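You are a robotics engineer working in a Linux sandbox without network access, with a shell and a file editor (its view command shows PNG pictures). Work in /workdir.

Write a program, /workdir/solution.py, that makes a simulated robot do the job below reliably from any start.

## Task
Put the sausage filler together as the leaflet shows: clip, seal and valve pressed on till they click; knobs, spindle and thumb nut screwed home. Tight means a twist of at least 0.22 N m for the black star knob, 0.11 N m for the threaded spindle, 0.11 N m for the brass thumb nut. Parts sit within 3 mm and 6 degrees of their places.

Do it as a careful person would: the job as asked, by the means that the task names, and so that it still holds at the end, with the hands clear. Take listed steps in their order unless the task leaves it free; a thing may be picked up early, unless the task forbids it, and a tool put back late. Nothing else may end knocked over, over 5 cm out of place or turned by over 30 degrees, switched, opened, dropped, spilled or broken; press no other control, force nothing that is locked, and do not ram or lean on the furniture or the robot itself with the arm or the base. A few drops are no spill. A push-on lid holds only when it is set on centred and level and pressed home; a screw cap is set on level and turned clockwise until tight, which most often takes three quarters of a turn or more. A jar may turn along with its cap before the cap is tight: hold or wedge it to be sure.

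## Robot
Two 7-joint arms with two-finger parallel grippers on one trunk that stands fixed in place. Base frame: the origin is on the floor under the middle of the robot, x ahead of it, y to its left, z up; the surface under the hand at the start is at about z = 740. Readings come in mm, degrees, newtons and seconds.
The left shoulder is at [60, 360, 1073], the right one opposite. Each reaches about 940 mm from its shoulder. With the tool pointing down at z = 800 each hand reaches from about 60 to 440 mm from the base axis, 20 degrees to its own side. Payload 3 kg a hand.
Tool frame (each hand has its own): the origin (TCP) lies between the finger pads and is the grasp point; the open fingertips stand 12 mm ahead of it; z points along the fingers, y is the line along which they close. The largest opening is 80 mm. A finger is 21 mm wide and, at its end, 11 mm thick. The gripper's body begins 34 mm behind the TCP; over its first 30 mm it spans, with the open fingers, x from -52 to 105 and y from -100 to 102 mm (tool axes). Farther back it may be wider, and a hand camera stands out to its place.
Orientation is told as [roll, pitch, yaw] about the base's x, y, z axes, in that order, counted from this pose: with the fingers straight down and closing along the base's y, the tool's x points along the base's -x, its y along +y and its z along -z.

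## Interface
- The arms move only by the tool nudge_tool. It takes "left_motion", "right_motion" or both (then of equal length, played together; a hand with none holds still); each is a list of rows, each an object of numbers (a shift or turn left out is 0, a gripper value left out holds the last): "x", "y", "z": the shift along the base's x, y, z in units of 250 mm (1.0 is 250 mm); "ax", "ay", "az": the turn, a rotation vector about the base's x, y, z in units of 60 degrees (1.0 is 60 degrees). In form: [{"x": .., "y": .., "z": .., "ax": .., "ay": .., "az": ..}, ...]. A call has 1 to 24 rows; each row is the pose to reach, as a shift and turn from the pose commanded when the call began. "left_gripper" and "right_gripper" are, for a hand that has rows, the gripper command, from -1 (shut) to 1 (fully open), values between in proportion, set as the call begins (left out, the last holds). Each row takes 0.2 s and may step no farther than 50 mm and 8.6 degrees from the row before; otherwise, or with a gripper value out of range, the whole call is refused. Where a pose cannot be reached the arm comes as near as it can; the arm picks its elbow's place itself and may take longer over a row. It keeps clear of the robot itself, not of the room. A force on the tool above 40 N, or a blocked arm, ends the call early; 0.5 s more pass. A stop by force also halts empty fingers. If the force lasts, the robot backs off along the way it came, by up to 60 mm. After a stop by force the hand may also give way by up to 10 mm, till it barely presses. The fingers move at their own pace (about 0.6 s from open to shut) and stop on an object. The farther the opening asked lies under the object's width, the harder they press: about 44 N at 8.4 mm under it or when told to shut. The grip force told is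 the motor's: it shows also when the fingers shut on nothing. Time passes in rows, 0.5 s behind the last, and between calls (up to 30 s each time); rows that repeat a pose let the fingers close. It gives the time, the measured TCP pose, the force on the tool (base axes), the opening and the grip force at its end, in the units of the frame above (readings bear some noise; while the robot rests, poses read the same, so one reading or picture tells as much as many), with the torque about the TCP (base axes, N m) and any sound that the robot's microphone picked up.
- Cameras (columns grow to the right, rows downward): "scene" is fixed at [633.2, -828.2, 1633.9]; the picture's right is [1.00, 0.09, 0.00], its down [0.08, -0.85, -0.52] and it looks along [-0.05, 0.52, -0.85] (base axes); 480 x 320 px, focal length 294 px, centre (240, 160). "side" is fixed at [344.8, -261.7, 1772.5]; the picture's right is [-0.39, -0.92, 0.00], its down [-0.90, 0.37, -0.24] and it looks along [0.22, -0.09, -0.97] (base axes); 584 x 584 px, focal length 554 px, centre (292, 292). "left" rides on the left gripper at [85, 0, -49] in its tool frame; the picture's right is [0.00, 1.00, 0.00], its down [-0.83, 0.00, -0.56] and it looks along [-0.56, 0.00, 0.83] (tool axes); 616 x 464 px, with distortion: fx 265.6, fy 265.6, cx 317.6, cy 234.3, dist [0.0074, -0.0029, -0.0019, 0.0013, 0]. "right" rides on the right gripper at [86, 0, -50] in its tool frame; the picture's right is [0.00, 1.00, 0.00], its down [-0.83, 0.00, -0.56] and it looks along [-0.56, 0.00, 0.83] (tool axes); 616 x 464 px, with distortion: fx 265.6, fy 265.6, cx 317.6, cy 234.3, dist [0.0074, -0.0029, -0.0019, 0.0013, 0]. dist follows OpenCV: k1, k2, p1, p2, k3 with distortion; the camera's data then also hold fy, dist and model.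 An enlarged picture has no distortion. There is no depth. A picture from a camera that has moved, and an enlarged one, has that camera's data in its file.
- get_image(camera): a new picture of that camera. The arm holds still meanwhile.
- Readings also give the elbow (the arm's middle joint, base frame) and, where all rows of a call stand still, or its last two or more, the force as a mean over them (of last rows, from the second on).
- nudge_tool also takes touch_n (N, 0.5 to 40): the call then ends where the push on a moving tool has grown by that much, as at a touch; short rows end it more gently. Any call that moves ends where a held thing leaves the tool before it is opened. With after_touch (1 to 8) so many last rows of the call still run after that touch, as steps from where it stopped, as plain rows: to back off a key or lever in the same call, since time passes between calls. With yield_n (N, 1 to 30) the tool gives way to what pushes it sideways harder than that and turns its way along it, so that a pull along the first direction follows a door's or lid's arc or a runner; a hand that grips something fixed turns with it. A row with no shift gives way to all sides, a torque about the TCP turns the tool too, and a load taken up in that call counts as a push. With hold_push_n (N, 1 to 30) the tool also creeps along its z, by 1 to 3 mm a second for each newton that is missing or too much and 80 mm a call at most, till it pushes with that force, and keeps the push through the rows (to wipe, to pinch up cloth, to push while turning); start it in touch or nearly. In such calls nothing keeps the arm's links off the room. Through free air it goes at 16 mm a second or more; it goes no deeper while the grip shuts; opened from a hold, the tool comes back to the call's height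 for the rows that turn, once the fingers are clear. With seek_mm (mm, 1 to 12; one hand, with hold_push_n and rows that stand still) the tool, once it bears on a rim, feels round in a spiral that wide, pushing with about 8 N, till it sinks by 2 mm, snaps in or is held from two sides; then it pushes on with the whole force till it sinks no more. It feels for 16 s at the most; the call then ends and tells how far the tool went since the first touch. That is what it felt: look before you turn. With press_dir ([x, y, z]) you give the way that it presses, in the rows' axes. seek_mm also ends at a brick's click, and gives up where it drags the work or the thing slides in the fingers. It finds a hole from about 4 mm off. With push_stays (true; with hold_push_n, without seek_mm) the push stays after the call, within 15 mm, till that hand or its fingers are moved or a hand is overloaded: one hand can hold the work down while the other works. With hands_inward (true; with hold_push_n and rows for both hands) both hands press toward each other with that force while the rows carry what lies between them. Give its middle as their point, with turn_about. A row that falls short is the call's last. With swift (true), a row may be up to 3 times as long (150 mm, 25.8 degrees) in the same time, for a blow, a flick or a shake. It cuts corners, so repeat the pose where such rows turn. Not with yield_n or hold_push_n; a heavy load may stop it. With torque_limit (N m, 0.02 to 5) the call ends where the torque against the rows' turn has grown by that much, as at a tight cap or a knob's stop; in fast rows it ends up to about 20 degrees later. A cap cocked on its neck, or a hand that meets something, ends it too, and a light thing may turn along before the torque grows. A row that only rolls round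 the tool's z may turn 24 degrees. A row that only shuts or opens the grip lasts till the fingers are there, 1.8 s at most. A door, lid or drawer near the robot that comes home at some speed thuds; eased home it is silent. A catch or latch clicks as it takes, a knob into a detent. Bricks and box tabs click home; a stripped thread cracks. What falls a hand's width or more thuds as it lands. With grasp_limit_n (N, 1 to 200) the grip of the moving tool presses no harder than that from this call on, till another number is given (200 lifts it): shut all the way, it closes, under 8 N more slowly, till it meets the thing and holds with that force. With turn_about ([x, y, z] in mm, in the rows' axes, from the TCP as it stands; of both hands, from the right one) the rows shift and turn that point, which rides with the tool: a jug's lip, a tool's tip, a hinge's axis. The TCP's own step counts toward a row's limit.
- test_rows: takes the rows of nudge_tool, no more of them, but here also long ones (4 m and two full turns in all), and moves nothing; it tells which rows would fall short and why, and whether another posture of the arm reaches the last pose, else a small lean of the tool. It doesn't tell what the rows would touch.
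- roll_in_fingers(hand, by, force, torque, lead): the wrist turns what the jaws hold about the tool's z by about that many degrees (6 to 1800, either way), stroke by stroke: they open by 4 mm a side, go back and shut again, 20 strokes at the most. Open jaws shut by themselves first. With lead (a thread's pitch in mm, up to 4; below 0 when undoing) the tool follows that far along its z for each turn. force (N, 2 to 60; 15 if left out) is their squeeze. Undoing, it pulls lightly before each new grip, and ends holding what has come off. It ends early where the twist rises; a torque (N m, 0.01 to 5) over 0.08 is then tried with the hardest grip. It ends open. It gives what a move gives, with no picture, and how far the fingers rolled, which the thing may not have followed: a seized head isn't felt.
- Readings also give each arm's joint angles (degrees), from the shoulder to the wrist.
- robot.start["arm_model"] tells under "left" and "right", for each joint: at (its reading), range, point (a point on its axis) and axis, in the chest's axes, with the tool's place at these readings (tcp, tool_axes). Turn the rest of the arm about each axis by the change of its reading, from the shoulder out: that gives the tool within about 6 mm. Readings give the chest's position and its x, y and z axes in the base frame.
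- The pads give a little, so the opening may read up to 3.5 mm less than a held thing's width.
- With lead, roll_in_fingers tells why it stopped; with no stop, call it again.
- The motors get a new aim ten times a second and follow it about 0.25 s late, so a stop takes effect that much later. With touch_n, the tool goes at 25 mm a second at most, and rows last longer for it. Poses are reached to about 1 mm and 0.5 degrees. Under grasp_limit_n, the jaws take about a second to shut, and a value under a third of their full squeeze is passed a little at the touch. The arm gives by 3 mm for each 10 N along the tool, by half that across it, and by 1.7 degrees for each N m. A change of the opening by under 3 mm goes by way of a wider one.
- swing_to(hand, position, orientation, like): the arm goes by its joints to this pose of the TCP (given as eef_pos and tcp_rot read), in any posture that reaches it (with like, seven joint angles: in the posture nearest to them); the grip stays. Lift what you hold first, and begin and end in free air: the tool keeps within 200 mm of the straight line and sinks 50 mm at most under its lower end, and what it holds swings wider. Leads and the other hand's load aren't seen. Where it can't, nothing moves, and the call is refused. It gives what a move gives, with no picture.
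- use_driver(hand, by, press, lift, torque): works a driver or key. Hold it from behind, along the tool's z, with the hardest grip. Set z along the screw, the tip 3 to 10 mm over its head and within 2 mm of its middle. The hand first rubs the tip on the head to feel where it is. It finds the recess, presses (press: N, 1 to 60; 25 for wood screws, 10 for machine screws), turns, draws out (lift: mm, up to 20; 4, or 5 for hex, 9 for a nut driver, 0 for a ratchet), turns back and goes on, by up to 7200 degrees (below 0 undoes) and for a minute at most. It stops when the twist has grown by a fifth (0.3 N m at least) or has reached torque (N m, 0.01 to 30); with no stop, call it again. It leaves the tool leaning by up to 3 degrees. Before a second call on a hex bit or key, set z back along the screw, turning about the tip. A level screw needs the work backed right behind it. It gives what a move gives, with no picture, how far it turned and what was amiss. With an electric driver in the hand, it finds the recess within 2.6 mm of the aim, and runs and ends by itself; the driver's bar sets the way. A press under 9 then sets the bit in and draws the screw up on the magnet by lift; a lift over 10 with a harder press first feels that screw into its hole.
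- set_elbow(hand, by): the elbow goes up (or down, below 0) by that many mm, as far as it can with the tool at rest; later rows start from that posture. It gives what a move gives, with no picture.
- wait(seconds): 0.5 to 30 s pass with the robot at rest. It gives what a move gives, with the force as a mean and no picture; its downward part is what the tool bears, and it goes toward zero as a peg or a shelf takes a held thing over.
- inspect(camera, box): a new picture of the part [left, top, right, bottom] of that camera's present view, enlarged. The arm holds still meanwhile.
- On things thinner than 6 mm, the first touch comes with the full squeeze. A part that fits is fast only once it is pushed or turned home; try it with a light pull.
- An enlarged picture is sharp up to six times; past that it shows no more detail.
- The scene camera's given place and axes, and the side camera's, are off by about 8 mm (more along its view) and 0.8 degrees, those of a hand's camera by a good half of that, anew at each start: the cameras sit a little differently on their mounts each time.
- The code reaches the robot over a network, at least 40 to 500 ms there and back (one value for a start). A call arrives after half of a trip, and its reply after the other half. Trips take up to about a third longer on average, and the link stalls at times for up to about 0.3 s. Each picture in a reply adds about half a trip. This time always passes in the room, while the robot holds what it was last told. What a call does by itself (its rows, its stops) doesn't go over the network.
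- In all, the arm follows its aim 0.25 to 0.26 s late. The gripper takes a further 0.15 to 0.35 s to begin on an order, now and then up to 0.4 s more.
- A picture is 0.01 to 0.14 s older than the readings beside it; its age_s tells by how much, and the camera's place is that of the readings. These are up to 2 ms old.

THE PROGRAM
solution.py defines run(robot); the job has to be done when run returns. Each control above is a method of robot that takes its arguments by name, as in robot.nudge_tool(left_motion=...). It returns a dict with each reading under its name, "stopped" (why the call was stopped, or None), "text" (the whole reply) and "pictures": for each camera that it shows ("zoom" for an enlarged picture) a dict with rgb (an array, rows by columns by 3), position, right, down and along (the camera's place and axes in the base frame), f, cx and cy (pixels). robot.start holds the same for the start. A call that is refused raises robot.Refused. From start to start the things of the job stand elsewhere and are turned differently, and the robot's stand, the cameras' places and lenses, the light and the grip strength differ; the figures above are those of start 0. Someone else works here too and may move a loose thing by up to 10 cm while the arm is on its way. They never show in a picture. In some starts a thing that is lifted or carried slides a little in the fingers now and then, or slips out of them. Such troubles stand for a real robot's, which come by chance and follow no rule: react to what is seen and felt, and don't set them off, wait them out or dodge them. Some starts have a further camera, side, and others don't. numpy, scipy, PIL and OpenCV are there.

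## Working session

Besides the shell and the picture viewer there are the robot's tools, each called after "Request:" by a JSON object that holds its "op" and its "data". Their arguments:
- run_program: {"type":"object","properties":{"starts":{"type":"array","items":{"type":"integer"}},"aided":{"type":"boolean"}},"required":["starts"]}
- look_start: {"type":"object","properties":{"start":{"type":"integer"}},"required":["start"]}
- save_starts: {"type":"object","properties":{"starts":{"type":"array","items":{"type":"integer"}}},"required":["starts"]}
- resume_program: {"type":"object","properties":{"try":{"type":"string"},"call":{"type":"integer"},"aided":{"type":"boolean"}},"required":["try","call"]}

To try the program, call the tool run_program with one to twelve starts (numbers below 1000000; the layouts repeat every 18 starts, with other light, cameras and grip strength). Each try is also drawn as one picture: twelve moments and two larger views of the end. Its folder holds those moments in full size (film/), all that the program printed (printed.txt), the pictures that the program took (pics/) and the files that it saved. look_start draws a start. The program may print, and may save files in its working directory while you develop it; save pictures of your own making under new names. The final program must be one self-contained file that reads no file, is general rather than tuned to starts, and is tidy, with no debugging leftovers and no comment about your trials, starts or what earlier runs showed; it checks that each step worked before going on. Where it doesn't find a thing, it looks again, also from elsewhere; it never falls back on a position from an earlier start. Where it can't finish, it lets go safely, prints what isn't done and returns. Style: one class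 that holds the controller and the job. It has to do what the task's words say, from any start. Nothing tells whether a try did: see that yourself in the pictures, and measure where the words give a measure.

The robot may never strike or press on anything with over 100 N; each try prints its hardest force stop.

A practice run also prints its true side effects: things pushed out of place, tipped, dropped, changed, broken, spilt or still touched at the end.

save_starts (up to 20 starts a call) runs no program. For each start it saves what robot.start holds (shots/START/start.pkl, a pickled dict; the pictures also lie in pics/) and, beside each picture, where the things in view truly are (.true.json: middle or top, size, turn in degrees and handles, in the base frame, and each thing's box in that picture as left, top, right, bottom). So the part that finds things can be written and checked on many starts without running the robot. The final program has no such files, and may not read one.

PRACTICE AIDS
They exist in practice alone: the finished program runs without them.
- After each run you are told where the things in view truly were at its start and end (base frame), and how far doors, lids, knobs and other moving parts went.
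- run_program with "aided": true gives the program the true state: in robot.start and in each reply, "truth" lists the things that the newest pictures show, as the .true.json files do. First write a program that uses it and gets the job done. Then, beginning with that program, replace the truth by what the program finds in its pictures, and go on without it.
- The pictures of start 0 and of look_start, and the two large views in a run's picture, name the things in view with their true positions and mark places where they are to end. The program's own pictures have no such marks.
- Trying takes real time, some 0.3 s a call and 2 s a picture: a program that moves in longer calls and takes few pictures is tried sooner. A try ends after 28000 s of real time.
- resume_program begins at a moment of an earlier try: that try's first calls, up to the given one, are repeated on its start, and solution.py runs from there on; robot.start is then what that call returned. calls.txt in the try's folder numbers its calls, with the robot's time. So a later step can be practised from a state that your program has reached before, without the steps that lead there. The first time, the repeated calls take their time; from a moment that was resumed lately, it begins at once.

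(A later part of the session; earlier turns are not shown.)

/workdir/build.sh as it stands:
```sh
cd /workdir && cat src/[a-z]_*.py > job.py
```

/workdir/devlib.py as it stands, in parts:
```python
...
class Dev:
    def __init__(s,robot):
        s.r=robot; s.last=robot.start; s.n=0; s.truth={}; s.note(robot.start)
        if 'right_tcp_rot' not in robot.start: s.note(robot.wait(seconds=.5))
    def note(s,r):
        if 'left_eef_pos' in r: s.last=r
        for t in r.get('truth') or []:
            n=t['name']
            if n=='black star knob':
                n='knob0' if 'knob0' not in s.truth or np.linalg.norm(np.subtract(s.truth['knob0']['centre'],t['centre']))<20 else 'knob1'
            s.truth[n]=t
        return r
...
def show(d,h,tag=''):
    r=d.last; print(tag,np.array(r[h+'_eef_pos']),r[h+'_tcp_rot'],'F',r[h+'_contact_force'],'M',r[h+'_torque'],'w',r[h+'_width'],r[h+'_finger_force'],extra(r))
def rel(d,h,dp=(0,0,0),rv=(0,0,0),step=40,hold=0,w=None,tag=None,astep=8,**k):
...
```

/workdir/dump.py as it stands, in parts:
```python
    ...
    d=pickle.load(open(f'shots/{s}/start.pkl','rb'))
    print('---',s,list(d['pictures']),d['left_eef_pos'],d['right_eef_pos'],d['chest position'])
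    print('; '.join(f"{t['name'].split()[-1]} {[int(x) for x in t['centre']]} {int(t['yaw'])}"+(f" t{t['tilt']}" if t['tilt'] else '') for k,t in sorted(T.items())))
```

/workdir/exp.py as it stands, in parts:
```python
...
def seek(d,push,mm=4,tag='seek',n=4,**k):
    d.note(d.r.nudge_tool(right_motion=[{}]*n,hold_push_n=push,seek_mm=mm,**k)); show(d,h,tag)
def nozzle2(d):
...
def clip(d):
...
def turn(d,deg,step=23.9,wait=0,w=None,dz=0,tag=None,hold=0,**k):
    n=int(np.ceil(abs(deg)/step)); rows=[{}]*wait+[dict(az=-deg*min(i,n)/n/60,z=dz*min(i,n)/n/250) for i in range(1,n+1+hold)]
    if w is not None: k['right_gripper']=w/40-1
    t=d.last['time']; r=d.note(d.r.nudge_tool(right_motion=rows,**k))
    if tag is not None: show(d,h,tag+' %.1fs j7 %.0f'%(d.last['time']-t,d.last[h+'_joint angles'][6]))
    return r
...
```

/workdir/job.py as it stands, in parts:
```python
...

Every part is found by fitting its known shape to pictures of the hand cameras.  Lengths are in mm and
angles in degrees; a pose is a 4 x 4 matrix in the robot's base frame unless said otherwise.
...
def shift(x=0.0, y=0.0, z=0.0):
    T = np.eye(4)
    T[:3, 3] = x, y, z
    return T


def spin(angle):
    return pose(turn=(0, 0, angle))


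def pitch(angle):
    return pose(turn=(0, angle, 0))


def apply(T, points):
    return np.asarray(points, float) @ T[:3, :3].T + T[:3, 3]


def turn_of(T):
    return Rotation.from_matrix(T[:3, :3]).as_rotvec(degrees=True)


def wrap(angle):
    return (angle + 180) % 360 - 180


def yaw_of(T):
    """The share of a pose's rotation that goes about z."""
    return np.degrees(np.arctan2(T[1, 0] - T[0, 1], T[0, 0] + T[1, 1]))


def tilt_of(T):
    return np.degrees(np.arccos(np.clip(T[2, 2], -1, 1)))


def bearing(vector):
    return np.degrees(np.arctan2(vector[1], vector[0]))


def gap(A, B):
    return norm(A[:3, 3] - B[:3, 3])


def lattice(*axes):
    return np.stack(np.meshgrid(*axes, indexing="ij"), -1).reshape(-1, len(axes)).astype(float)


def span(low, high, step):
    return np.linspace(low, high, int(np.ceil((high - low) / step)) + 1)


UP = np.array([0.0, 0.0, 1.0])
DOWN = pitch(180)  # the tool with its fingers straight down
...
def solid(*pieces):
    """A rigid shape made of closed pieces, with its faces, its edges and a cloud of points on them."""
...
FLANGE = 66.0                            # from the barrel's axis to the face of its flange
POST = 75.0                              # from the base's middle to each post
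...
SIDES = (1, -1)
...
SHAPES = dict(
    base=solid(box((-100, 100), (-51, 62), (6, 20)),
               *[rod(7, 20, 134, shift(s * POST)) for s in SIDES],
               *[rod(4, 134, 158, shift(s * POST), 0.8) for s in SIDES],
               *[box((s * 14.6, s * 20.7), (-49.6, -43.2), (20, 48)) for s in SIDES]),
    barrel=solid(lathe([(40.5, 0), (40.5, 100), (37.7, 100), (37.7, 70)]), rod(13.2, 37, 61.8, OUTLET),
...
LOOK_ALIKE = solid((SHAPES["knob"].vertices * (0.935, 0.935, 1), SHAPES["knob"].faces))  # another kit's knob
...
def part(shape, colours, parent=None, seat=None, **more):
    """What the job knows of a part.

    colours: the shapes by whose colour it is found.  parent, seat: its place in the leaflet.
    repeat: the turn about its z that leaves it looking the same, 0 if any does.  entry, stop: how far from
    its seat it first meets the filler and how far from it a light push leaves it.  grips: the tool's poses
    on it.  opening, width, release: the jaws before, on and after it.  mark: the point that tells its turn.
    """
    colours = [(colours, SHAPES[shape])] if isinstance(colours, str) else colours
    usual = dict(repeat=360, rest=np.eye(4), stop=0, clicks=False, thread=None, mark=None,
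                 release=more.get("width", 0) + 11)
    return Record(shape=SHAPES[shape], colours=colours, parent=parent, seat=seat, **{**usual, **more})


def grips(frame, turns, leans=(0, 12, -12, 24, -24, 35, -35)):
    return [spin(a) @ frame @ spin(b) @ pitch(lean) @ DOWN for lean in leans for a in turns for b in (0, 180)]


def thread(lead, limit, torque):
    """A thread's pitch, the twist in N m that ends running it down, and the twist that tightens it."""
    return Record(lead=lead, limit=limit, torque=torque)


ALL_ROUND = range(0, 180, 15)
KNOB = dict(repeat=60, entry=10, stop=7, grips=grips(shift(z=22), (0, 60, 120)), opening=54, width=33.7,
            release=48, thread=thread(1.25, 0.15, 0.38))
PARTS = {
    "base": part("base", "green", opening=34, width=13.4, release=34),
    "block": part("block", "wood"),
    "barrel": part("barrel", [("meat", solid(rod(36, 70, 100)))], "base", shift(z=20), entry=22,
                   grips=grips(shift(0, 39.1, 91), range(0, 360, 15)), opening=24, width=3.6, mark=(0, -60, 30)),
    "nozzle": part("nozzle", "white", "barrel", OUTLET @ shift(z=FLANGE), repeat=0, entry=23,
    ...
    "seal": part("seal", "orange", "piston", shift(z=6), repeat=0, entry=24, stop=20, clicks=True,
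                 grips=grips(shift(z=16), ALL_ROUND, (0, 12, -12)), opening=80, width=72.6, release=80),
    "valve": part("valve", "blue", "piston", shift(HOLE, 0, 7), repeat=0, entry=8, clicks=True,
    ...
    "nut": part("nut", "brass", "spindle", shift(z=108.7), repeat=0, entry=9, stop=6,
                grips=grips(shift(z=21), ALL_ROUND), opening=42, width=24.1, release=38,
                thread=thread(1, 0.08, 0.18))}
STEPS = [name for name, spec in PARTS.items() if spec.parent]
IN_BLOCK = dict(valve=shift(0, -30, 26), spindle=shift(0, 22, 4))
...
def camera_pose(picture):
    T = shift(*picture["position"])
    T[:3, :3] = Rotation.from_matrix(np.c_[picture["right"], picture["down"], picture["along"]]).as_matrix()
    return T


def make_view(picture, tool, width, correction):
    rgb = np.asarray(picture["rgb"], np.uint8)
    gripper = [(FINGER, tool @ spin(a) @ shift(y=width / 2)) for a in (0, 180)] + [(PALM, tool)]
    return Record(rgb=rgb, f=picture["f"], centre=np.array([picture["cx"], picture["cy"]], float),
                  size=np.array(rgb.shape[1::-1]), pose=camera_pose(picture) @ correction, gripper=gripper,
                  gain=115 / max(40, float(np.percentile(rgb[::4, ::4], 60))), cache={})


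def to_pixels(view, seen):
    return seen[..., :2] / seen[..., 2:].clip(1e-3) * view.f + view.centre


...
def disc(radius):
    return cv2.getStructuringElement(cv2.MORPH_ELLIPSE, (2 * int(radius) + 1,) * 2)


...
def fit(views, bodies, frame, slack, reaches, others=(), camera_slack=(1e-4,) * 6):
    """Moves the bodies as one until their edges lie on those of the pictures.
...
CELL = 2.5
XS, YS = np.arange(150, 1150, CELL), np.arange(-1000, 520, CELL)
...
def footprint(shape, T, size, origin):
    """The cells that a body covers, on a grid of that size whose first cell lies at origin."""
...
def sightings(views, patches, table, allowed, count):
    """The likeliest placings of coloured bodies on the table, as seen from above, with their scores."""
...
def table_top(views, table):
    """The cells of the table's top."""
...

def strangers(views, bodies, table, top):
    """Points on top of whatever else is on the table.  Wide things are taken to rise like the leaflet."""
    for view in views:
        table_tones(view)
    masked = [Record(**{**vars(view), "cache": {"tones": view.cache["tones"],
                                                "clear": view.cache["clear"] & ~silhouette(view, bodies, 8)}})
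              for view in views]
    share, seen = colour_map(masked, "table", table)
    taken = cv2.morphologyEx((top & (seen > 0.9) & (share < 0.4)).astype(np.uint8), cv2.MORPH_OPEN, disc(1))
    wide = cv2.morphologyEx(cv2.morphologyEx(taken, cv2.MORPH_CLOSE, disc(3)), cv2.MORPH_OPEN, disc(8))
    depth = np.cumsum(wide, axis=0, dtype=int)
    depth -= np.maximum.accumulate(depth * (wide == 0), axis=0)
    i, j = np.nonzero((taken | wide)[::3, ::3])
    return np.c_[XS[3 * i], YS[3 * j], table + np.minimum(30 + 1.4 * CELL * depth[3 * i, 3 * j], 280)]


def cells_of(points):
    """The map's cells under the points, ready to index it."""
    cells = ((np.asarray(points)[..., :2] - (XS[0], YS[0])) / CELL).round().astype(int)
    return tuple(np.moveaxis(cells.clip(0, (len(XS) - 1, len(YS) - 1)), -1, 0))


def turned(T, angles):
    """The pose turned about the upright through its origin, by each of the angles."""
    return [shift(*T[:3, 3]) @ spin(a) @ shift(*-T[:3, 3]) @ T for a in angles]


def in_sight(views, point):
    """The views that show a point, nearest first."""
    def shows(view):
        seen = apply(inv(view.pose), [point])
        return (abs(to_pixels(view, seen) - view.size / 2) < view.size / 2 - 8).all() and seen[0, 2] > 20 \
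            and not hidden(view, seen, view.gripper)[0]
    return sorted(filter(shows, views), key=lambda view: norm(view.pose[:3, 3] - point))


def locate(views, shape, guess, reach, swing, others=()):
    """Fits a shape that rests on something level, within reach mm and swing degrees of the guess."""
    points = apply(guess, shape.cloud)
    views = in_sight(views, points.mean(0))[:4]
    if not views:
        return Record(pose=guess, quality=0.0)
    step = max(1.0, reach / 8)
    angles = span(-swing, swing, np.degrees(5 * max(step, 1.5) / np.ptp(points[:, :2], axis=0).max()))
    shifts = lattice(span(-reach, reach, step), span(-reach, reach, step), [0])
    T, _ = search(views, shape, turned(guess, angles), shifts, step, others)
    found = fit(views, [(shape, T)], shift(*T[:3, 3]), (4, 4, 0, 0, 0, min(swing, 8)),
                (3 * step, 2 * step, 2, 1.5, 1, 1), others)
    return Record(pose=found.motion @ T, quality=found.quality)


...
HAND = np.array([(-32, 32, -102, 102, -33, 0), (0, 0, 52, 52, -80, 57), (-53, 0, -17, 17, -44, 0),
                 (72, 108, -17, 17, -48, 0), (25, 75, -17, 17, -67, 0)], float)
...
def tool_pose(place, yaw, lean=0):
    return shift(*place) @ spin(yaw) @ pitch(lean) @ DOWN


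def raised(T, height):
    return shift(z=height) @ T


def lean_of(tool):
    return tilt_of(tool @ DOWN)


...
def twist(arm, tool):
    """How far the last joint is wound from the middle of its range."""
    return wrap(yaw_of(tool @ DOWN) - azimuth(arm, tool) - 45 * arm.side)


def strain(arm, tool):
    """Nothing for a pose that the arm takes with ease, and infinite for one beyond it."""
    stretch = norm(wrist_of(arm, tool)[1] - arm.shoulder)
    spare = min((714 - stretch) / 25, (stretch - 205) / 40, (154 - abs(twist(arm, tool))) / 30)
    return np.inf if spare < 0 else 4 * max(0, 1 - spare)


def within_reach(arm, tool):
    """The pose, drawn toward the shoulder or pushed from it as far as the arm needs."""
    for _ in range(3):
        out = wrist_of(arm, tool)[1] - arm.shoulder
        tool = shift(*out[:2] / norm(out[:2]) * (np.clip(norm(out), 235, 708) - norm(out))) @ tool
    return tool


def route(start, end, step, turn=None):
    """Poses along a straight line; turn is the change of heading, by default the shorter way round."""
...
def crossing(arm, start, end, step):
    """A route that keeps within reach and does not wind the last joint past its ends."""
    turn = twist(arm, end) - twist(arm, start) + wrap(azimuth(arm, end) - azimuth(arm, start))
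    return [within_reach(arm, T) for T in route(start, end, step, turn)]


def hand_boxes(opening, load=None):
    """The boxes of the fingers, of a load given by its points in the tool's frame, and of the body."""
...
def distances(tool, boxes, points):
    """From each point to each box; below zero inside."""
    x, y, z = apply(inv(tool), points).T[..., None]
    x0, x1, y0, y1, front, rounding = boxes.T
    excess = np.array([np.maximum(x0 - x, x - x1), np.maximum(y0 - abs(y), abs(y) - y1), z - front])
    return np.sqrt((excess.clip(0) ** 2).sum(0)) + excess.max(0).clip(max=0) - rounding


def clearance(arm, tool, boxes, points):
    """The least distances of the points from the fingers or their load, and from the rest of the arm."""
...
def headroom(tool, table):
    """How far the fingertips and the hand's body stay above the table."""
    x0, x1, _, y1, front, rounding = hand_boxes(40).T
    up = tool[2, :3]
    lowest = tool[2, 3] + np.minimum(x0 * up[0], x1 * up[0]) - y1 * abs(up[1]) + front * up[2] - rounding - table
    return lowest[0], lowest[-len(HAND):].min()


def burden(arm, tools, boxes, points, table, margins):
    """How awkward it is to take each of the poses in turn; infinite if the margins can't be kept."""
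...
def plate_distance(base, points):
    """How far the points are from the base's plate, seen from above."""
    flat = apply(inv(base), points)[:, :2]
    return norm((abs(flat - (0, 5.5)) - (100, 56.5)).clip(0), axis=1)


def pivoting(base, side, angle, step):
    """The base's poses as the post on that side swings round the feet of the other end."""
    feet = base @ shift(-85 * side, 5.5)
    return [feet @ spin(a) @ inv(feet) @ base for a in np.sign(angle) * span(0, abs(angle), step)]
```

```bash
cd /workdir; python - <<'E'
s=open('src/e_finding.py').read()
a=s.index('def turned'); b=s.index('def in_sight')
s=s[:a]+'''def about(point, angle):
    """The turn about the upright through a point."""
    return shift(*point) @ spin(angle) @ shift(*-np.asarray(point))


'''+s[b:]
s=s.replace("turned(guess, angles), shifts","[about(points.mean(0), a) @ guess for a in angles], shifts")
open('src/e_finding.py','w').write(s)
s=open('src/c_parts.py').read()
s=s.replace("clicks=False, thread=None, mark=None,","clicks=False, thread=None, mark=None, upright=False,")
s=s.replace("release=48, thread","release=48, upright=True, thread").replace("width=72.6, release=80)","width=72.6, release=80,\n                 upright=True)").replace("width=24.1, release=38,","width=24.1, release=38, upright=True,")
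s=s.replace("mark: the point that tells its turn.","mark: the point that tells its turn.\n    upright: it must be seated with the tool straight down.")
open('src/c_parts.py','w').write(s)
E
cat > src/g_job.py <<'E'


# ------------------------------------------------------------------------------------------------ job

class FillerJob:
    """The controller and the job.  A step that goes wrong raises RuntimeError and is tried anew."""

    def __init__(self, robot):
        self.robot, self.now = robot, dict(robot.start)
        chest = shift(*self.now["chest position"])
        chest[:3, :3] = np.transpose(self.now["chest axes"])
        self.arms = {}
        for hand, side in (("left", -1), ("right", 1)):
            picture = self.now["pictures"][hand]
            self.arm = self.arms[hand] = Record(
                hand=hand, side=side, shoulder=apply(chest, self.now["arm_model"][hand]["point"][0]),
                f=picture["f"], centre=np.array([picture["cx"], picture["cy"]]),
                size=np.array(np.shape(picture["rgb"])[1::-1]), correction=np.eye(4))
            self.arm.mount = inv(self.tool) @ camera_pose(picture)
        self.table = 740.0                      # as the task tells, until it has been felt
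        self.top = None                         # the map's cells that are on the table
        self.strangers = np.zeros((0, 3))       # points on things that are not the job's
        self.at = {}                            # where the job's things are, apart from the one in the hand
        self.holder = {}                        # what each part sits in or on, if not the table
        self.held = None                        # the part in the hand, and the tool's pose in its frame
        self.reserved = []                      # ground that parts which are set aside must keep off
        self.done = []
        self.clicked = False

    # ------------------------------------------------------------------------------------------ moving

    @property
    def tool(self):
        T = shift(*self.now[self.arm.hand + "_eef_pos"])
        T[:3, :3] = Rotation.from_euler("xyz", self.now[self.arm.hand + "_tcp_rot"], degrees=True).as_matrix()
        return T @ DOWN

    @property
    def width(self):
        return self.now[self.arm.hand + "_width"]

    def call(self, control, **arguments):
        try:
            reply = getattr(self.robot, control)(**arguments)
        except self.robot.Refused as refusal:
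            raise RuntimeError(f"{control} was refused: {refusal}") from None
        self.now.update(reply)
        self.clicked |= "snap" in reply["text"] or "heard: click" in reply["text"]
        return reply

    def rows(self, poses):
        back, rows, last = inv(self.tool), [], np.zeros(3)
        for T in poses:
            turn = turn_of(T @ back)
            last = turn * (1 - 360 / norm(turn)) if norm(turn - last) > 200 else turn
            numbers = np.r_[(T - self.tool)[:3, 3] / 250, last / 60]
            rows.append(dict(zip(("x", "y", "z", "ax", "ay", "az"), map(float, numbers))))
        return {self.arm.hand + "_motion": rows}

    def follow(self, poses, opening=None, **options):
        """Plays the poses in one call, and tells whether a touch or a twist ended it."""
        if opening is not None:
            options[self.arm.hand + "_gripper"] = float(np.clip(opening / 40 - 1, -1, 1))
        stopped = self.call("nudge_tool", **self.rows(poses), **options)["stopped"] or ""
        if self.held and ("left the tool" in stopped or self.width < 0.5 * PARTS[self.held.name].width):
            name, self.at[self.held.name], self.held = self.held.name, self.load, None
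            raise RuntimeError(f"the {name} slipped out of the fingers")
        if "limit" in stopped or "blocked" in stopped:
            raise RuntimeError("the hand met something")
        return bool(stopped)

    def move(self, target, step=20, far=False, **options):
        for _ in range(4):
            path = crossing(self.arm, self.tool, target, step) if far else route(self.tool, target, step)
            stopped = self.follow(path[:24], **options)
            if stopped or len(path) <= 24:
                break
        return stopped

    def settle(self, target):
        """Creeps up on a pose until the readings agree with it."""
        for _ in range(6):
            miss, turn = (target - self.tool)[:3, 3], turn_of(target @ inv(self.tool))
            if norm(miss * (1, 1, 0.6)) < 0.7 and norm(turn) < 0.5:
                break
            self.move(shift(*-miss * (0.3 if norm(miss) < 5 else 0)) @ target, step=8)
        if gap(self.tool, target) > 3 or norm(turn_of(target @ inv(self.tool))) > 2:
            raise RuntimeError("the arm falls short")

    def set_jaws(self, opening, **options):
        self.follow([self.tool] * 3, opening, **options)
        for _ in range(3):
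            before = self.width
            if abs(before - opening) < 2 or self.now[self.arm.hand + "_finger_force"] > 8:
                break
            self.follow([self.tool] * 2)

    def rise(self, height):
        self.move(raised(self.tool, height), step=12)

    def travel(self, target, opening=None, glance=False):
        """Goes up, across and down, high enough for the hand and its load to pass over everything."""
        start, boxes, points = self.tool, self.boxes(), self.points()
        height = max(start[2, 3], target[2, 3], self.table + (0 if self.held else 195))
        for height in np.arange(height, height + 300, 15):
            ends = [within_reach(self.arm, raised(T, height - T[2, 3])) for T in (start, target)]
            if all(min(clearance(self.arm, T, boxes, points)) > 22 for T in crossing(self.arm, *ends, 25)):
                break
        if gap(start, ends[0]) > 4:
            self.move(ends[0])
        self.move(ends[1], step=28 if self.held else 36, far=True, opening=opening)
        if glance:
            self.glance()
        if gap(self.tool, target) > 4:
            self.move(target, step=14)

    def reaches(self, stops):
        """Asks the robot whether the arm can take these poses one after the other."""
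        poses, last = [], self.tool
        for T in stops:
            poses += crossing(self.arm, last, T, 300)[12::13] + [T]
            last = T
        text = self.call("test_rows", **self.rows(poses))["text"]
        return "fall short" not in text

    def park(self):
        place = self.arm.shoulder + (190, -340 * self.arm.side, 60)
        self.travel(tool_pose(place, bearing(place - self.arm.shoulder) + 30 * self.arm.side), 80)

    # ------------------------------------------------------------------------------------ what is where

    @property
    def load(self):
        return self.tool @ inv(self.held.grip)

    def family(self, name):
        """A thing and all that it carries."""
        return [name] + [n for child, holder in self.holder.items() if holder == name for n in self.family(child)]

    def bodies(self, names):
        return [(PARTS[name].shape, self.at[name]) for name in names]

    def occluders(self, skip):
        """All bodies but the skipped ones, the one in the hand included."""
        held = [(PARTS[self.held.name].shape, self.load)] if self.held else []
        return self.bodies(name for name in self.at if name not in skip) + held

    def cloud(self, name):
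        return apply(self.at[name], PARTS[name].shape.cloud)

    def points(self, skip=()):
        return np.vstack([self.strangers] + [self.cloud(name) for name in self.at if name not in skip])

    def boxes(self):
        if not self.held:
            return hand_boxes(80)
        return hand_boxes(self.width, apply(inv(self.held.grip), PARTS[self.held.name].shape.cloud))

    def loose(self):
        return [name for name in STEPS if name in self.at and name not in self.holder]

    def displace(self, name, motion):
        for member in self.family(name):
            self.at[member] = motion @ self.at[member]

    def whole(self, name):
        """The shape of a thing with all that it carries."""
        if len(self.family(name)) == 1:
            return PARTS[name].shape
        return solid(*[(apply(inv(self.at[name]) @ T, shape.vertices), shape.faces)
                       for shape, T in self.bodies(self.family(name))])

    # ----------------------------------------------------------------------------------------- looking

    def look(self, point=None, size=0):
        """A view of the hand's camera: all of it, or size mm round a point."""
        arm, corner, extent = self.arm, np.zeros(2), self.arm.size
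        if point is not None:
            seen = apply(inv(self.tool @ arm.mount @ arm.correction), point)
            extent = arm.size * np.clip(size * arm.f / max(seen[2], 20) / arm.size[1], 0.17, 1)
            corner = np.clip(to_pixels(arm, seen) - extent / 2, 0, arm.size - extent)
        reply = self.call("inspect", camera=arm.hand, box=[int(v) for v in (*corner, *corner + extent)])
        return make_view(reply["pictures"]["zoom"], self.tool, self.width, arm.correction)

    def viewpoint(self, point, distance, elevation, winding, lean=0):
        """A free pose whose camera looks at the point from about that far and that steeply."""
        yaw = bearing(point - self.arm.shoulder) + 45 * self.arm.side + winding
        tool = tool_pose((0, 0, 0), yaw, lean)
        camera = point + apply(spin(yaw) @ pitch(elevation), (-distance, 0, 0))
        tool = shift(*camera - (tool @ self.arm.mount)[:3, 3]) @ tool
        boxes, points = self.boxes(), self.points()
        for _ in range(30):
            tool = within_reach(self.arm, tool)
            if min(*clearance(self.arm, tool, boxes, points), *headroom(tool, self.table)) > 28:
                break
            tool = raised(tool, 12)
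        return tool

    def overview(self, places, height=450, winding=-120):
        """Wide views from above the given places."""
        views = []
        for x, y in places:
            self.travel(self.viewpoint(np.array([x, y, self.table]), height, 90, winding, 24), 80)
            views.append(self.look())
        return views

    def identify(self, name, views, allowed):
        """The places where the views may show a thing that is on the table, likeliest first."""
        spec = PARTS[name]
        patches = [(colour, shape, spec.rest) for colour, shape in spec.colours]
        if self.holder.get("valve") == name == "block":
            patches.append(("blue", SHAPES["valve"], IN_BLOCK["valve"]))
        shape, found = self.whole(name), []
        swing = 180 if tilt_of(spec.rest) > 10 else spec.repeat / 2
        seen = sightings(views, patches, self.table, allowed, 5 if "knob" in name else 3)
        for score, T in seen:
            if score > max(0.7, seen[0][0] - 0.22):
                near = [n for n in self.at if n not in self.family(name) and gap(self.at[n], T) < 250]
                located = locate(views, shape, T @ spec.rest, 16, swing, self.bodies(near))
                if located.quality > 0.4:
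                    found.append((score + located.quality, located.pose))
        return [T for _, T in sorted(found, key=lambda pair: -pair[0])]

    def find(self, name, views):
        """Looks for a thing in wide views, on ground that no other known thing takes."""
        taken = np.zeros(self.top.shape, np.uint8)
        for shape, T in self.bodies(n for n in self.at if n not in self.family(name)):
            taken |= footprint(shape, T, taken.shape, (XS[0], YS[0]))
        found = self.identify(name, views, self.top & ~cv2.dilate(taken, disc(4)).astype(bool))
        if "knob" in name:
            found = sorted(found, key=lambda T: gap(T, self.at.get(name, self.at["block"])))
            found = (T for T in map(self.true_knob, found) if T is not None)
        for T in found:
            if name in self.at:
                self.displace(name, T @ inv(self.at[name]))
            self.at[name] = T
            return True
        return False

    def true_knob(self, guess):
        """The pose of a knob from close by, unless it is the smaller knob of another kit."""
        self.travel(self.viewpoint(guess[:3, 3], 190, 65, -45), 80)
        view = self.look(guess[:3, 3] + 15 * UP, 75)
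        ours, theirs = (locate([view], shape, guess, 8, 30) for shape in (SHAPES["knob"], LOOK_ALIKE))
        return ours.pose if ours.quality > max(0.45, theirs.quality) else None

    def search_table(self, name, near=None):
        """Looks for a thing round where it was, then all over the table from two sides."""
        tours = [([(x, y) for y in (-700, -480, -260, -40, 180)], 420, winding)
                 for x, winding in ((480, -100), (700, -60))]
        if near is not None:
            tours.insert(0, ([near[:2] + offset for offset in ((-50, -90), (-50, 90), (40, 0))], 330, -100))
        for tour in tours:
            if self.find(name, self.overview(*tour)):
                return
        raise RuntimeError(f"the {name} is not to be seen")

    def calibrate(self):
        """Finds how the camera sits on the hand, and where the base is, from views all round the base."""
        middle, views = apply(self.at["base"], (0, 0, 60)), []
        for winding, lean, elevation in ((-125, 0, 62), (-45, 0, 62), (45, 25, 75), (130, 25, 85), (130, -10, 55)):
            self.travel(self.viewpoint(middle, 270, elevation, winding * self.arm.side, lean), 80)
            views.append(self.look(middle, 230))
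        filler = self.family("base")
        for reaches in ((16, 12, 8, 6, 4), (4, 3, 2, 1.5, 1.5)):
            found = fit(views, self.bodies(filler), self.at["base"], (8, 8, 0.3, 0, 0, 3), reaches,
                        self.occluders(filler), (3, 3, 7, 0.6, 0.6, 0.6))
            self.displace("base", found.motion)
            self.arm.correction = self.arm.correction @ found.camera
            for view in views:
                view.pose = view.pose @ found.camera
        if found.quality < 0.5:
            raise RuntimeError("the views of the base do not agree")

    def feel_table(self):
        """Takes the table's height with a light touch of the fingertips where it is bare."""
        place = self.free_spots(35, self.at["base"][:3, 3] - (200, 200, 0))[0]
        tool = tool_pose(place, bearing(place - self.arm.shoulder))
        self.travel(raised(tool, 60), 40)
        self.move(raised(tool, 24), step=5, touch_n=6)
        touched = self.move(raised(tool, 2), step=1, touch_n=3)
        height = self.tool[2, 3] - 12
        self.rise(40)
        if touched and abs(height - self.table) < 12:
            for name in self.at:
                self.at[name] = raised(self.at[name], height - self.table)
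            self.table = height

    def survey(self):
        """Finds the table, the job's things and whatever else stands there."""
        views = self.overview([(590, y) for y in (-640, -440, -240, -40, 160)])
        self.top = table_top(views, self.table)
        if not self.find("base", views):
            self.search_table("base")
        self.strangers = strangers(views, self.bodies(["base"]), self.table, self.top)
        self.feel_table()
        before = self.arm.correction
        self.calibrate()
        for view in views:
            view.pose = view.pose @ inv(before) @ self.arm.correction
        self.top = table_top(views, self.table)
        self.at["block"] = np.eye(4)
        for name, seat in IN_BLOCK.items():
            self.at[name], self.holder[name] = seat, "block"
        for name in ("block", "barrel", "piston", "seal", "bridge", "nozzle", "crank", "clip", "nut", "knob 1", "knob 2"):
            if not self.find(name, views):
                self.search_table(name)
        self.strangers = strangers(views, self.bodies(self.at), self.table, self.top)

    def glance(self):
        """Checks that the things in sight are still where they were, and finds those that are not."""
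        view, moved = self.look(), []
        for name in [n for n in self.at if n not in self.holder]:
            family = self.family(name)
            if in_sight([view], self.cloud(name).mean(0)) and gap(self.at[name], view.pose) < 450:
                found = fit([view], self.bodies(family), self.at[name], (2, 2, 0, 0, 0, 1), (4, 3, 2),
                            self.occluders(family))
                if found.count > 20 and found.quality < 0.33:
                    moved.append((name, self.at[name]))
        for name, before in moved:
            self.search_table(name, before[:3, 3])
        if moved:
            raise RuntimeError("not in sight where it was: " + ", ".join(name for name, _ in moved))

    def measure(self, name):
        """Takes the pose of a standing part from close by."""
        spec, points = PARTS[name], self.cloud(name)
        view = self.look(points.mean(0), 1.1 * norm(np.ptp(points, axis=0)) + 20)
        swing = 12 if spec.repeat or tilt_of(self.at[name]) > 10 else 0
        found = locate([view], spec.shape, self.at[name], 8, swing, self.occluders([name]))
        if found.quality < 0.42:
            self.search_table(self.holder.get(name, name), self.at[name][:3, 3])
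            raise RuntimeError(f"the {name} was not where it had been")
        self.displace(name, found.pose @ inv(self.at[name]))

    def study(self, name):
        """Measures a part from the side on which the mark that tells its turn is best seen."""
        middle, mark = self.cloud(name).mean(0), apply(self.at[name], PARTS[name].mark)
        views = [self.viewpoint(middle, 210, 62, winding) for winding in range(-130, 131, 26)]
        self.travel(min(views, key=lambda T: norm(((T @ self.arm.mount)[:3, 3] - mark) * (1, 1, 0.5))), 80)
        self.measure(name)

    def check_filler(self, views):
        """How the filler seems shifted in these views.  What is too much for an error of sight is kept."""
        filler = self.family("base")
        found = fit(views, self.bodies(filler), self.at["base"], (2, 2, 0, 0, 0, 0.7), (5, 3, 2, 1.2, 1),
                    self.occluders(filler))
        if found.quality < 0.4:
            raise RuntimeError("the filler does not look as it should")
        if gap(found.motion @ self.at["base"], self.at["base"]) > 2.5:
            self.displace("base", found.motion)
            return np.eye(4)
        return found.motion

    def check_load(self, view, slack):
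        """Measures how the part sits in the fingers."""
        found = fit([view], [(PARTS[self.held.name].shape, self.load)], self.tool, slack, (6, 4, 3, 2, 1.2, 1),
                    self.bodies(self.at))
        if found.quality > 0.4:
            self.held.grip = inv(found.motion @ self.load) @ self.tool

    def look_at_load(self):
        points = apply(self.load, PARTS[self.held.name].shape.cloud)
        return self.look((points.min(0) + points.max(0)) / 2, norm(np.ptp(points, axis=0)) + 25)

    # ---------------------------------------------------------------------------------------- planning

    def pick_cost(self, name, T, grip, points):
        """How awkward it is to take a part that lies at T by this grip, or to leave it there."""
        spec, tool = PARTS[name], T @ grip
        cost = burden(self.arm, (tool, raised(tool, 45)), hand_boxes(spec.opening), points, self.table, (3, 4))
        if np.isinf(cost) or distances(grip, HAND, spec.shape.cloud).min() < 3:
            return np.inf
        return cost + lean_of(tool) / 12

    def seat_costs(self, name, grip, points, known):
        """For each turn at which a part may be seated by this grip, how awkward that is."""
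        spec, costs = PARTS[name], {}
        seat = self.at[spec.parent] @ spec.seat
        turns = range(0, 360, 90 if name == "crank" else spec.repeat or 15)
        if name == "nozzle":
            turns = [bearing(inv(seat)[:3, :3] @ UP) - bearing(-grip[:3, 2])]
        for turn in turns:
            tools = [seat @ spin(turn) @ shift(z=depth) @ grip for depth in (spec.stop, spec.entry + 6)]
            key = np.round(tools[0], 1).tobytes()
            if key not in known:
                known[key] = np.inf if spec.upright and lean_of(tools[0]) > 4 else burden(
                    self.arm, tools, hand_boxes(spec.release), points, self.table, (-1, 3))
                known[key] += lean_of(tools[0]) / 6 - twist(self.arm, tools[0]) / 150 if spec.thread else 0
            costs[turn] = known[key]
            if name == "crank":
                costs[turn] += abs(wrap(yaw_of(inv(self.at["base"]) @ seat) + turn)) // 45 * 6
            if name == "barrel":
                costs[turn] += grip[1, 3] / 20
        return costs

    def seatings(self, name):
        """The grips by which a part can be seated, each with its cost and the part's best turn."""
        points, known, found = self.points([name]), {}, []
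        for grip in PARTS[name].grips:
            turn, cost = min(self.seat_costs(name, grip, points, known).items(), key=lambda pair: pair[1])
            if np.isfinite(cost):
                found.append((cost, grip, turn))
        return found

    def free_spots(self, radius, near, skip=()):
        """Places on the table with room for a thing of that radius, handiest first."""
        free = self.top.astype(np.uint8)
        free[cells_of(np.vstack([self.points(skip), *self.reserved]))] = 0
        room = cv2.distanceTransform(cv2.morphologyEx(free, cv2.MORPH_OPEN, disc(8)), cv2.DIST_L2, 5) * CELL
        spots = lattice(XS[::10], YS[::10], [self.table])
        spare, away = room[cells_of(spots)] - radius, norm((spots - self.arm.shoulder)[:, :2], axis=1)
        costs = 70 / spare.clip(1) + norm(spots - near, axis=1) / 200 + (abs(away - 540) / 200) ** 4
        return [spots[k] for k in np.argsort(costs) if spare[k] > 18 and 330 < away[k] < 760]

    def plan_aside(self, name, seatings=None):
        """A grip and a free place for a loose part; with seatings, a place from which one of them works."""
        spec, start, points = PARTS[name], self.at[name], self.points([name])
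        picks = sorted(((self.pick_cost(name, start, grip, points), grip) for grip in spec.grips),
                       key=lambda pair: pair[0])
        picks = [(cost, grip) for cost, grip in picks if np.isfinite(cost)][:8]
        middle = (self.cloud(name).min(0) + self.cloud(name).max(0)) * (0.5, 0.5, 0) + self.table * UP
        radius = norm((self.cloud(name) - middle)[:, :2], axis=1).max()
        wanted = [grip for _, grip, _ in sorted(seatings or [], key=lambda entry: entry[0])[:12]]
        options = []
        for rank, spot in enumerate(self.free_spots(radius, middle, [name])[:60:3]):
            for angle in range(-180, 180, 30):
                T = shift(*spot - middle) @ about(middle, angle) @ start
                again = min((self.pick_cost(name, T, grip, points) for grip in wanted), default=0)
                options += [(cost + again + self.pick_cost(name, T, grip, points) + rank / 4 + abs(angle) / 180, grip, T)
                            for cost, grip in picks if np.isfinite(again)]
            if rank >= 2 and any(np.isfinite(cost) for cost, _, _ in options):
                break
        for cost, grip, T in sorted(options, key=lambda entry: entry[0])[:8]:
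            if np.isfinite(cost) and self.reaches([start @ grip, raised(start @ grip, 60), T @ grip]):
                return grip, T
        return None

    def nozzle_room(self, base):
        """What is in the way of the nozzle and the clip with the base at that pose, and the ground they need."""
        outlet = base @ PARTS["barrel"].seat
        nozzle = outlet @ PARTS["nozzle"].seat
        tools = [base @ tool_pose((0, -FLANGE - reach, 45), 90) for reach in (35, 66)]
        tools.append(base @ tool_pose((0, -FLANGE, 70), 90, -25))
        if np.isinf(max(strain(self.arm, tool) for tool in tools)):
            return ["out of reach"], None
        tube = apply(nozzle, lattice([0], [0], span(0, 115, 10)))
        ground = apply(base, lattice(span(-45, 45, 15), span(-195, -60, 15), [0]))
        clouds = {name: self.cloud(name) for name in self.at if name not in self.family("base") + ["barrel", "nozzle"]}
        blockers = [name for name, points in {**clouds, "strangers": self.strangers}.items() if len(points) and (
            min(min(clearance(self.arm, tool, hand_boxes(40), points)) for tool in tools) < 10
            or norm((points[:, None] - tube) * (1, 1, 0.8), axis=2).min() < 27)]
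        return blockers, ground

    def post_grip(self, path, side, points):
        """A grip on a post that can be kept while the base goes along the path."""
        options = [(sum(burden(self.arm, [B @ grip], hand_boxes(34), points, self.table, (4, 6))
                        for B in (path[0], path[len(path) // 2], path[-1])) + lean_of(grip) / 3, grip)
                   for grip in grips(shift(side * POST, 0, 129), (0, 45, 90, 135), (0, -12, -22))
                   if abs(twist(self.arm, path[-1] @ grip) - twist(self.arm, path[0] @ grip)) < 170]
        cost, grip = min(options, key=lambda pair: pair[0])
        return grip if np.isfinite(cost) else None

    def plan_base(self):
        """The cheapest way to walk the base to where the filler can be built.

        Gives the pivots, the parts that are in the way, and the ground that must stay free.
        """
        loose, filler = self.loose(), self.family("base")
        clouds = {name: self.cloud(name) for name in self.at if name not in filler}
        clouds["strangers"] = self.strangers
        fixed = self.points(loose + filler)
        plate = lattice(span(-110, 110, 20), span(-60, 72, 20), [0])
        queue, visited = [(0, 0, self.at["base"], [], set(), None)], set()
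        for count in range(1, 6000):
            if not queue:
                break
            cost, _, base, pivots, blockers, ground = heapq.heappop(queue)
            if ground is not None:
                if all(self.post_grip(path, side, fixed) is not None for side, path in pivots):
                    swept = [apply(B, plate) for _, path in pivots for B in path]
                    return pivots, blockers, [ground, *swept]
                continue
            work = max(strain(self.arm, base @ tool_pose(point, bearing(base[:3, 3] - self.arm.shoulder) - yaw_of(base)))
                       for point in ((POST, 0, 225), (-POST, 0, 225), (0, 0, 310)))
            in_way, ground = self.nozzle_room(base) if np.isfinite(work) else (["out of reach"], None)
            if set(in_way) <= set(loose):
                extra = len(set(in_way) - blockers) + work / 3
                heapq.heappush(queue, (cost + extra, -count, base, pivots, blockers | set(in_way), ground))
            for k, (side, angle) in enumerate(lattice(SIDES, (-90, -70, -50, -32, -16, 16, 32, 50, 70, 90))):
                path = pivoting(base, side, angle, 10)
                key = tuple(np.round([*path[-1][:2, 3] / 14, yaw_of(path[-1]) / 9]))
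                posts = [apply(B, (side * POST, 0, 0)) for B in (path[0], path[-1])]
                if key in visited or len(pivots) > 4 or norm((posts - self.arm.shoulder)[:, :2], axis=1).max() > 860:
                    continue
                hit = {name for name, points in clouds.items() if len(near := points[
                    norm(points[:, :2] - base[:2, 3], axis=1) < 300]) and min(
                    plate_distance(B, near).min() for B in path[1:]) < min(14, plate_distance(base, near).min() - 2)}
                if hit <= set(loose) and self.top[cells_of(apply(path[-1], plate * 1.15))].all():
                    visited.add(key)
                    extra = 1 + abs(angle) / 250 + len(hit - blockers)
                    heapq.heappush(queue, (cost + extra, 20 * count + k, path[-1], pivots + [(side, path)],
                                           blockers | hit, None))
        raise RuntimeError("there is no place to build the filler")
E
cat > src/h_handling.py <<'E'

    # ---------------------------------------------------------------------------------------- handling

    def take_hold(self, grasp, name):
        """Comes down on a grasp from above it and shuts the fingers."""
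        self.settle(raised(grasp, 22))
        if self.move(grasp, step=4, touch_n=6):
            self.rise(40)
            raise RuntimeError(f"the fingers met something on their way to the {name}")
        self.settle(grasp)
        self.set_jaws(0, grasp_limit_n=200)
        if abs(self.width - PARTS[name].width) > 3:
            self.set_jaws(PARTS[name].opening)
            self.rise(50)
            raise RuntimeError(f"the grip on the {name} is not as wide as it should be")

    def pick(self, name, grip):
        spec, before = PARTS[name], self.at[name]
        self.travel(raised(before @ grip, 55), spec.opening, glance=True)
        self.measure(name)
        if np.isinf(self.pick_cost(name, self.at[name], grip, self.points([name]))) and gap(before, self.at[name]) > 4:
            raise RuntimeError(f"the {name} needs another grip")
        self.take_hold(self.at[name] @ grip, name)
        miss = apply(inv(self.at[name] @ grip), self.tool[:3, 3])
        self.held = Record(name=name, grip=grip @ shift(*miss * (1, 0, 1)))
        del self.at[name]
        if self.holder.pop(name, None):
            self.move(raised(self.tool, 42), step=4)
        else:
            self.move(raised(self.tool, 32), step=8)
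        self.check_load(self.look_at_load(), (1.5, 0.4, 0.5, 0.5, 1.5, 1))

    def let_go(self, height=55):
        name, self.at[self.held.name], self.held = self.held.name, self.load, None
        self.set_jaws(PARTS[name].release)
        self.rise(height)

    def set_down(self, T):
        """Lowers the part in the hand on to the table at that pose, and leaves it."""
        name = self.held.name
        self.travel(raised(T @ self.held.grip, 25))
        self.check_load(self.look_at_load(), (1.5, 0.3, 3, 0.4, 4, 0.7))
        self.move(raised(T @ self.held.grip, 10), step=4, touch_n=8)
        self.move(raised(T @ self.held.grip, -10), step=2, touch_n=5)
        self.let_go()
        self.at[name] = T
        self.measure(name)

    def set_aside(self, name, seatings=None):
        """Moves a loose part to a free place, after its neighbours if they leave no room for the hand."""
        plan = self.plan_aside(name, seatings)
        if plan is None:
            for other in sorted(self.loose(), key=lambda n: gap(self.at[n], self.at[name]))[1:4]:
                plan = self.plan_aside(other) if gap(self.at[other], self.at[name]) < 130 else None
                if plan:
                    name = other
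                    break
            else:
                raise RuntimeError(f"there is no way to take the {name}")
        self.pick(name, plan[0])
        self.set_down(plan[1])

    def pivot_base(self, side, path):
        """Lifts one end of the base a little by its post and swings it round the feet of the other end."""
        grip = self.post_grip(path, side, self.points(self.family("base")))
        if grip is None:
            raise RuntimeError("there is no room to take the base by its post")
        self.travel(raised(path[0] @ grip, 60), PARTS["base"].opening, glance=True)
        drift = self.check_filler([self.look(apply(path[0], (0, 0, 70)), 260)])
        angle = wrap(yaw_of(path[-1]) - yaw_of(path[0]))
        path = pivoting(drift @ self.at["base"], side, angle, 5.5)
        self.take_hold(path[0] @ grip, "base")
        grip = inv(path[0]) @ self.tool
        try:
            self.follow([raised(B @ grip, 8) for B in path[:1] + path + path[-1:]] + [raised(path[-1] @ grip, 2)])
        finally:
            self.displace("base", self.tool @ inv(grip) @ inv(self.at["base"]))
            self.displace("base", shift(*self.at["base"][:2, 3], self.table) @ spin(yaw_of(self.at["base"]))
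                          @ inv(self.at["base"]))
            self.set_jaws(PARTS["base"].opening)
            self.rise(65)
        self.measure("base")

    def make_room(self):
        """Walks the base, and sets parts aside, until the nozzle and the clip can be put on."""
        for _ in range(16):
            pivots, blockers, self.reserved = self.plan_base()
            if blockers:
                self.set_aside(min(blockers, key=lambda name: gap(self.at[name], self.tool)))
            elif pivots:
                self.pivot_base(*pivots[0])
            else:
                return
        raise RuntimeError("the base does not get to a place with enough room")

    # ---------------------------------------------------------------------------------------- fitting

    def fetch(self, name):
        """Takes a part by a grip with which it can be seated, and gives the turn at which to seat it."""
        for _ in range(4):
            if PARTS[name].mark is not None:
                self.study(name)
            seatings, points, start = self.seatings(name), self.points([name]), self.at[name]
            if not seatings:
                raise RuntimeError(f"there is no room to seat the {name}")
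            options = [(cost + self.pick_cost(name, start, grip, points), grip, turn) for cost, grip, turn in seatings]
            for cost, grip, turn in sorted(options, key=lambda entry: entry[0])[:6]:
                stops = [start @ grip, raised(start @ grip, 55), self.seat_tool(name, turn, PARTS[name].entry, grip)]
                if np.isfinite(cost) and self.reaches(stops):
                    self.pick(name, grip)
                    return turn
            if name in self.holder:
                raise RuntimeError(f"there is no way to take the {name} from its block")
            self.set_aside(name, seatings)
        raise RuntimeError(f"the {name} does not come to lie so that it can be taken")

    def seat_tool(self, name, turn, depth, grip):
        return self.at[PARTS[name].parent] @ PARTS[name].seat @ spin(turn) @ shift(z=depth) @ grip

    def insert(self, turn):
        """Brings the part in the hand to its seat and pushes it in as far as it goes by itself."""
        name = self.held.name
        spec, drift = PARTS[name], np.eye(4)
        way = -(self.at[spec.parent] @ spec.seat)[:3, 2]

        def tool_at(depth):
            return drift @ self.seat_tool(name, turn, depth, self.held.grip)

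        def short():
            return (tool_at(spec.stop) - self.tool)[:3, 3] @ way

        self.travel(raised(tool_at(spec.entry + 7), 25))
        for attempt in range(3):
            self.settle(tool_at(spec.entry + 7))
            views = [self.look_at_load(), self.look(apply(self.at[spec.parent] @ spec.seat, (0, 0, 0)), 220)]
            drift = self.check_filler(views)
            self.check_load(views[0], (1, 0.3, 2, 0.4, 2, 0.7))
            self.settle(tool_at(spec.entry + 7))
            self.clicked = False
            self.move(tool_at(spec.stop - 6), step=2, touch_n=8 if name in ("barrel", "nozzle") else 5)
            if name == "seal" and short() < 7:
                return
            if short() > 1.6 and not self.clicked:
                self.follow([self.tool] * 4, hold_push_n=10, seek_mm=4 + attempt, press_dir=way.tolist())
            if spec.clicks and not self.clicked and short() < 8:
                self.move(shift(*14 * way) @ self.tool, step=1, touch_n=20)
            if self.clicked or short() < (1.8 if spec.thread or spec.clicks else 3):
                return
            self.move(shift(*-way * (spec.entry + 7 - spec.stop - short())) @ self.tool, step=4)
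        raise RuntimeError(f"the {name} does not go in")

    def press_seal(self):
        """Presses the seal, which has dropped into the barrel, down with both fingertips until it clicks."""
        level = self.at["piston"] @ shift(z=15 + 12)
        tools = [level @ grip for grip in grips(np.eye(4), ALL_ROUND, (0,))]
        points = self.points(["barrel", "piston", "seal"])
        tool = min(tools, key=lambda T: burden(self.arm, [T], hand_boxes(43), points, self.table, (0, 3))
                   + norm(turn_of(T @ inv(self.tool))) / 60)
        self.move(raised(tool, 55), far=True, opening=43)
        self.settle(raised(tool, 22))
        for force in (6, 20):
            if not self.clicked:
                self.move(raised(tool, -9), step=1.5, touch_n=force)
        short = self.tool[2, 3] - tool[2, 3]
        self.rise(70)
        if not self.clicked and short > 1.2:
            raise RuntimeError("the seal does not click")

    def stroke(self, spec, angle, **options):
        """Rolls the upright tool clockwise, after the fingers have had time to move."""
        start, count = self.tool, int(abs(angle) / 23.5) + 1
        sink = spec.thread.lead / 360 if angle > 0 else 0
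        poses = [raised(about(start[:3, 3], -a) @ start, -sink * a) for a in np.arange(1, count + 1) * angle / count]
        return self.follow([start] * (4 if angle > 0 else 2) + poses, **options)

    def screw(self, name):
        """Runs a threaded part that stands in its seat down, stroke by stroke, and tightens it."""
        spec = PARTS[name]
        axis = apply(self.at[spec.parent] @ spec.seat, (0, 0, 0))
        height = spec.grips[0][2, 3]
        if lean_of(self.tool) > 3:
            self.start_thread(name)
        self.held, self.at[name], self.holder[name] = None, self.at[spec.parent] @ spec.seat, spec.parent
        centre = self.tool[:3, 3]
        for _ in range(16):
            room = 100 - self.now[self.arm.hand + "_joint angles"][6]
            stopped = room > 20 and self.stroke(spec, room, opening=0, grasp_limit_n=12, torque_limit=spec.thread.limit)
            if stopped and self.tool[2, 3] - height - axis[2] < 3:
                break
            self.stroke(spec, -60 * ((200 + self.now[self.arm.hand + "_joint angles"][6]) // 60), opening=spec.release)
            upright = tool_pose((*centre[:2], max(self.tool[2, 3], axis[2] + height - 1)), yaw_of(self.tool @ DOWN))
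            if gap(upright, self.tool) > 1.2 or lean_of(self.tool) > 0.8:
                self.move(upright)
        self.follow([self.tool], grasp_limit_n=200)
        for _ in range(4):
            reply = self.call("roll_in_fingers", hand=self.arm.hand, by=240, torque=spec.thread.torque)
            if "rose to the torque" in reply["text"]:
                self.set_jaws(spec.release)
                self.rise(60)
                return
        self.set_jaws(spec.release)
        self.rise(60)
        raise RuntimeError(f"the {name} does not get tight")

    def start_thread(self, name):
        """Turns a part that is held aslant into its thread as far as the arm can, then takes it from above."""
        spec, start, centre = PARTS[name], self.tool, self.load[:3, 3]
        boxes, points, path = hand_boxes(spec.release), self.points(), []
        for angle in range(7, 169, 7):
            tool = raised(about(centre, -angle) @ start, -spec.thread.lead * angle / 360)
            if np.isinf(burden(self.arm, [tool], boxes, points, self.table, (2, 5))):
                break
            path.append(tool)
        if path:
            self.follow(path, torque_limit=0.3)
        upright = tool_pose(apply(self.load, spec.grips[0][:3, 3]), yaw_of(self.tool @ DOWN))
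        self.held = None
        self.set_jaws(spec.opening)
        self.settle(upright)

    def review(self, name):
        """Measures how the newest part sits in the filler, and checks that against the leaflet."""
        spec = PARTS[name]
        points = self.cloud(name)
        views = [self.look(points.mean(0), norm(np.ptp(points, axis=0)) + 25), self.look(points.mean(0), 240)]
        drift = self.check_filler(views)
        seat = self.at[spec.parent] @ spec.seat
        start = drift @ self.at[name]
        if name == "spindle" or "knob" in name:
            start = locate(views[:1], spec.shape, start, 1, spec.repeat / 2, self.occluders([name])).pose
        slack = (0.7, 0.7, 2.5, 0.3, 6 if name == "crank" else 0.5, 2.5 if spec.repeat else 0)
        found = fit(views[:1], [(spec.shape, start)], start, slack, (6, 4, 3, 2, 1.2, 1), self.occluders([name]))
        seen = inv(drift) @ found.motion @ start
        if found.quality < 0.35 or gap(seen, seat) > 3:
            raise RuntimeError(f"the {name} does not sit in its place")
        offset = apply(inv(seat), seen[:3, 3]) * (1, 1, 0)
        self.at[name] = seat @ shift(*offset) @ spin(yaw_of(inv(seat) @ seen))

    def mount(self, name):
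        """One step of the leaflet."""
        spec = PARTS[name]
        if name in ("barrel", "nozzle", "clip"):
            self.make_room()
        turn = self.fetch(name)
        self.insert(turn)
        if spec.thread:
            self.screw(name)
        else:
            self.clicked &= name != "seal"
            self.let_go(20 if name == "seal" else 55)
            self.at[name], self.holder[name] = self.at[spec.parent] @ spec.seat @ spin(turn), spec.parent
        if name == "seal":
            self.press_seal()
        self.review(name)
        if spec.mark is not None:
            self.study(name)

    def run(self):
        self.arm = self.arms["left"]
        self.park()
        self.arm = self.arms["right"]
        self.survey()
        for name in STEPS:
            self.mount(name)
            self.done.append(name)
        self.park()


def run(robot):
    FillerJob(robot).run()
E
sh build.sh; python -c "import job"; wc job.py
```

```text
 1485  9127 76318 job.py
```

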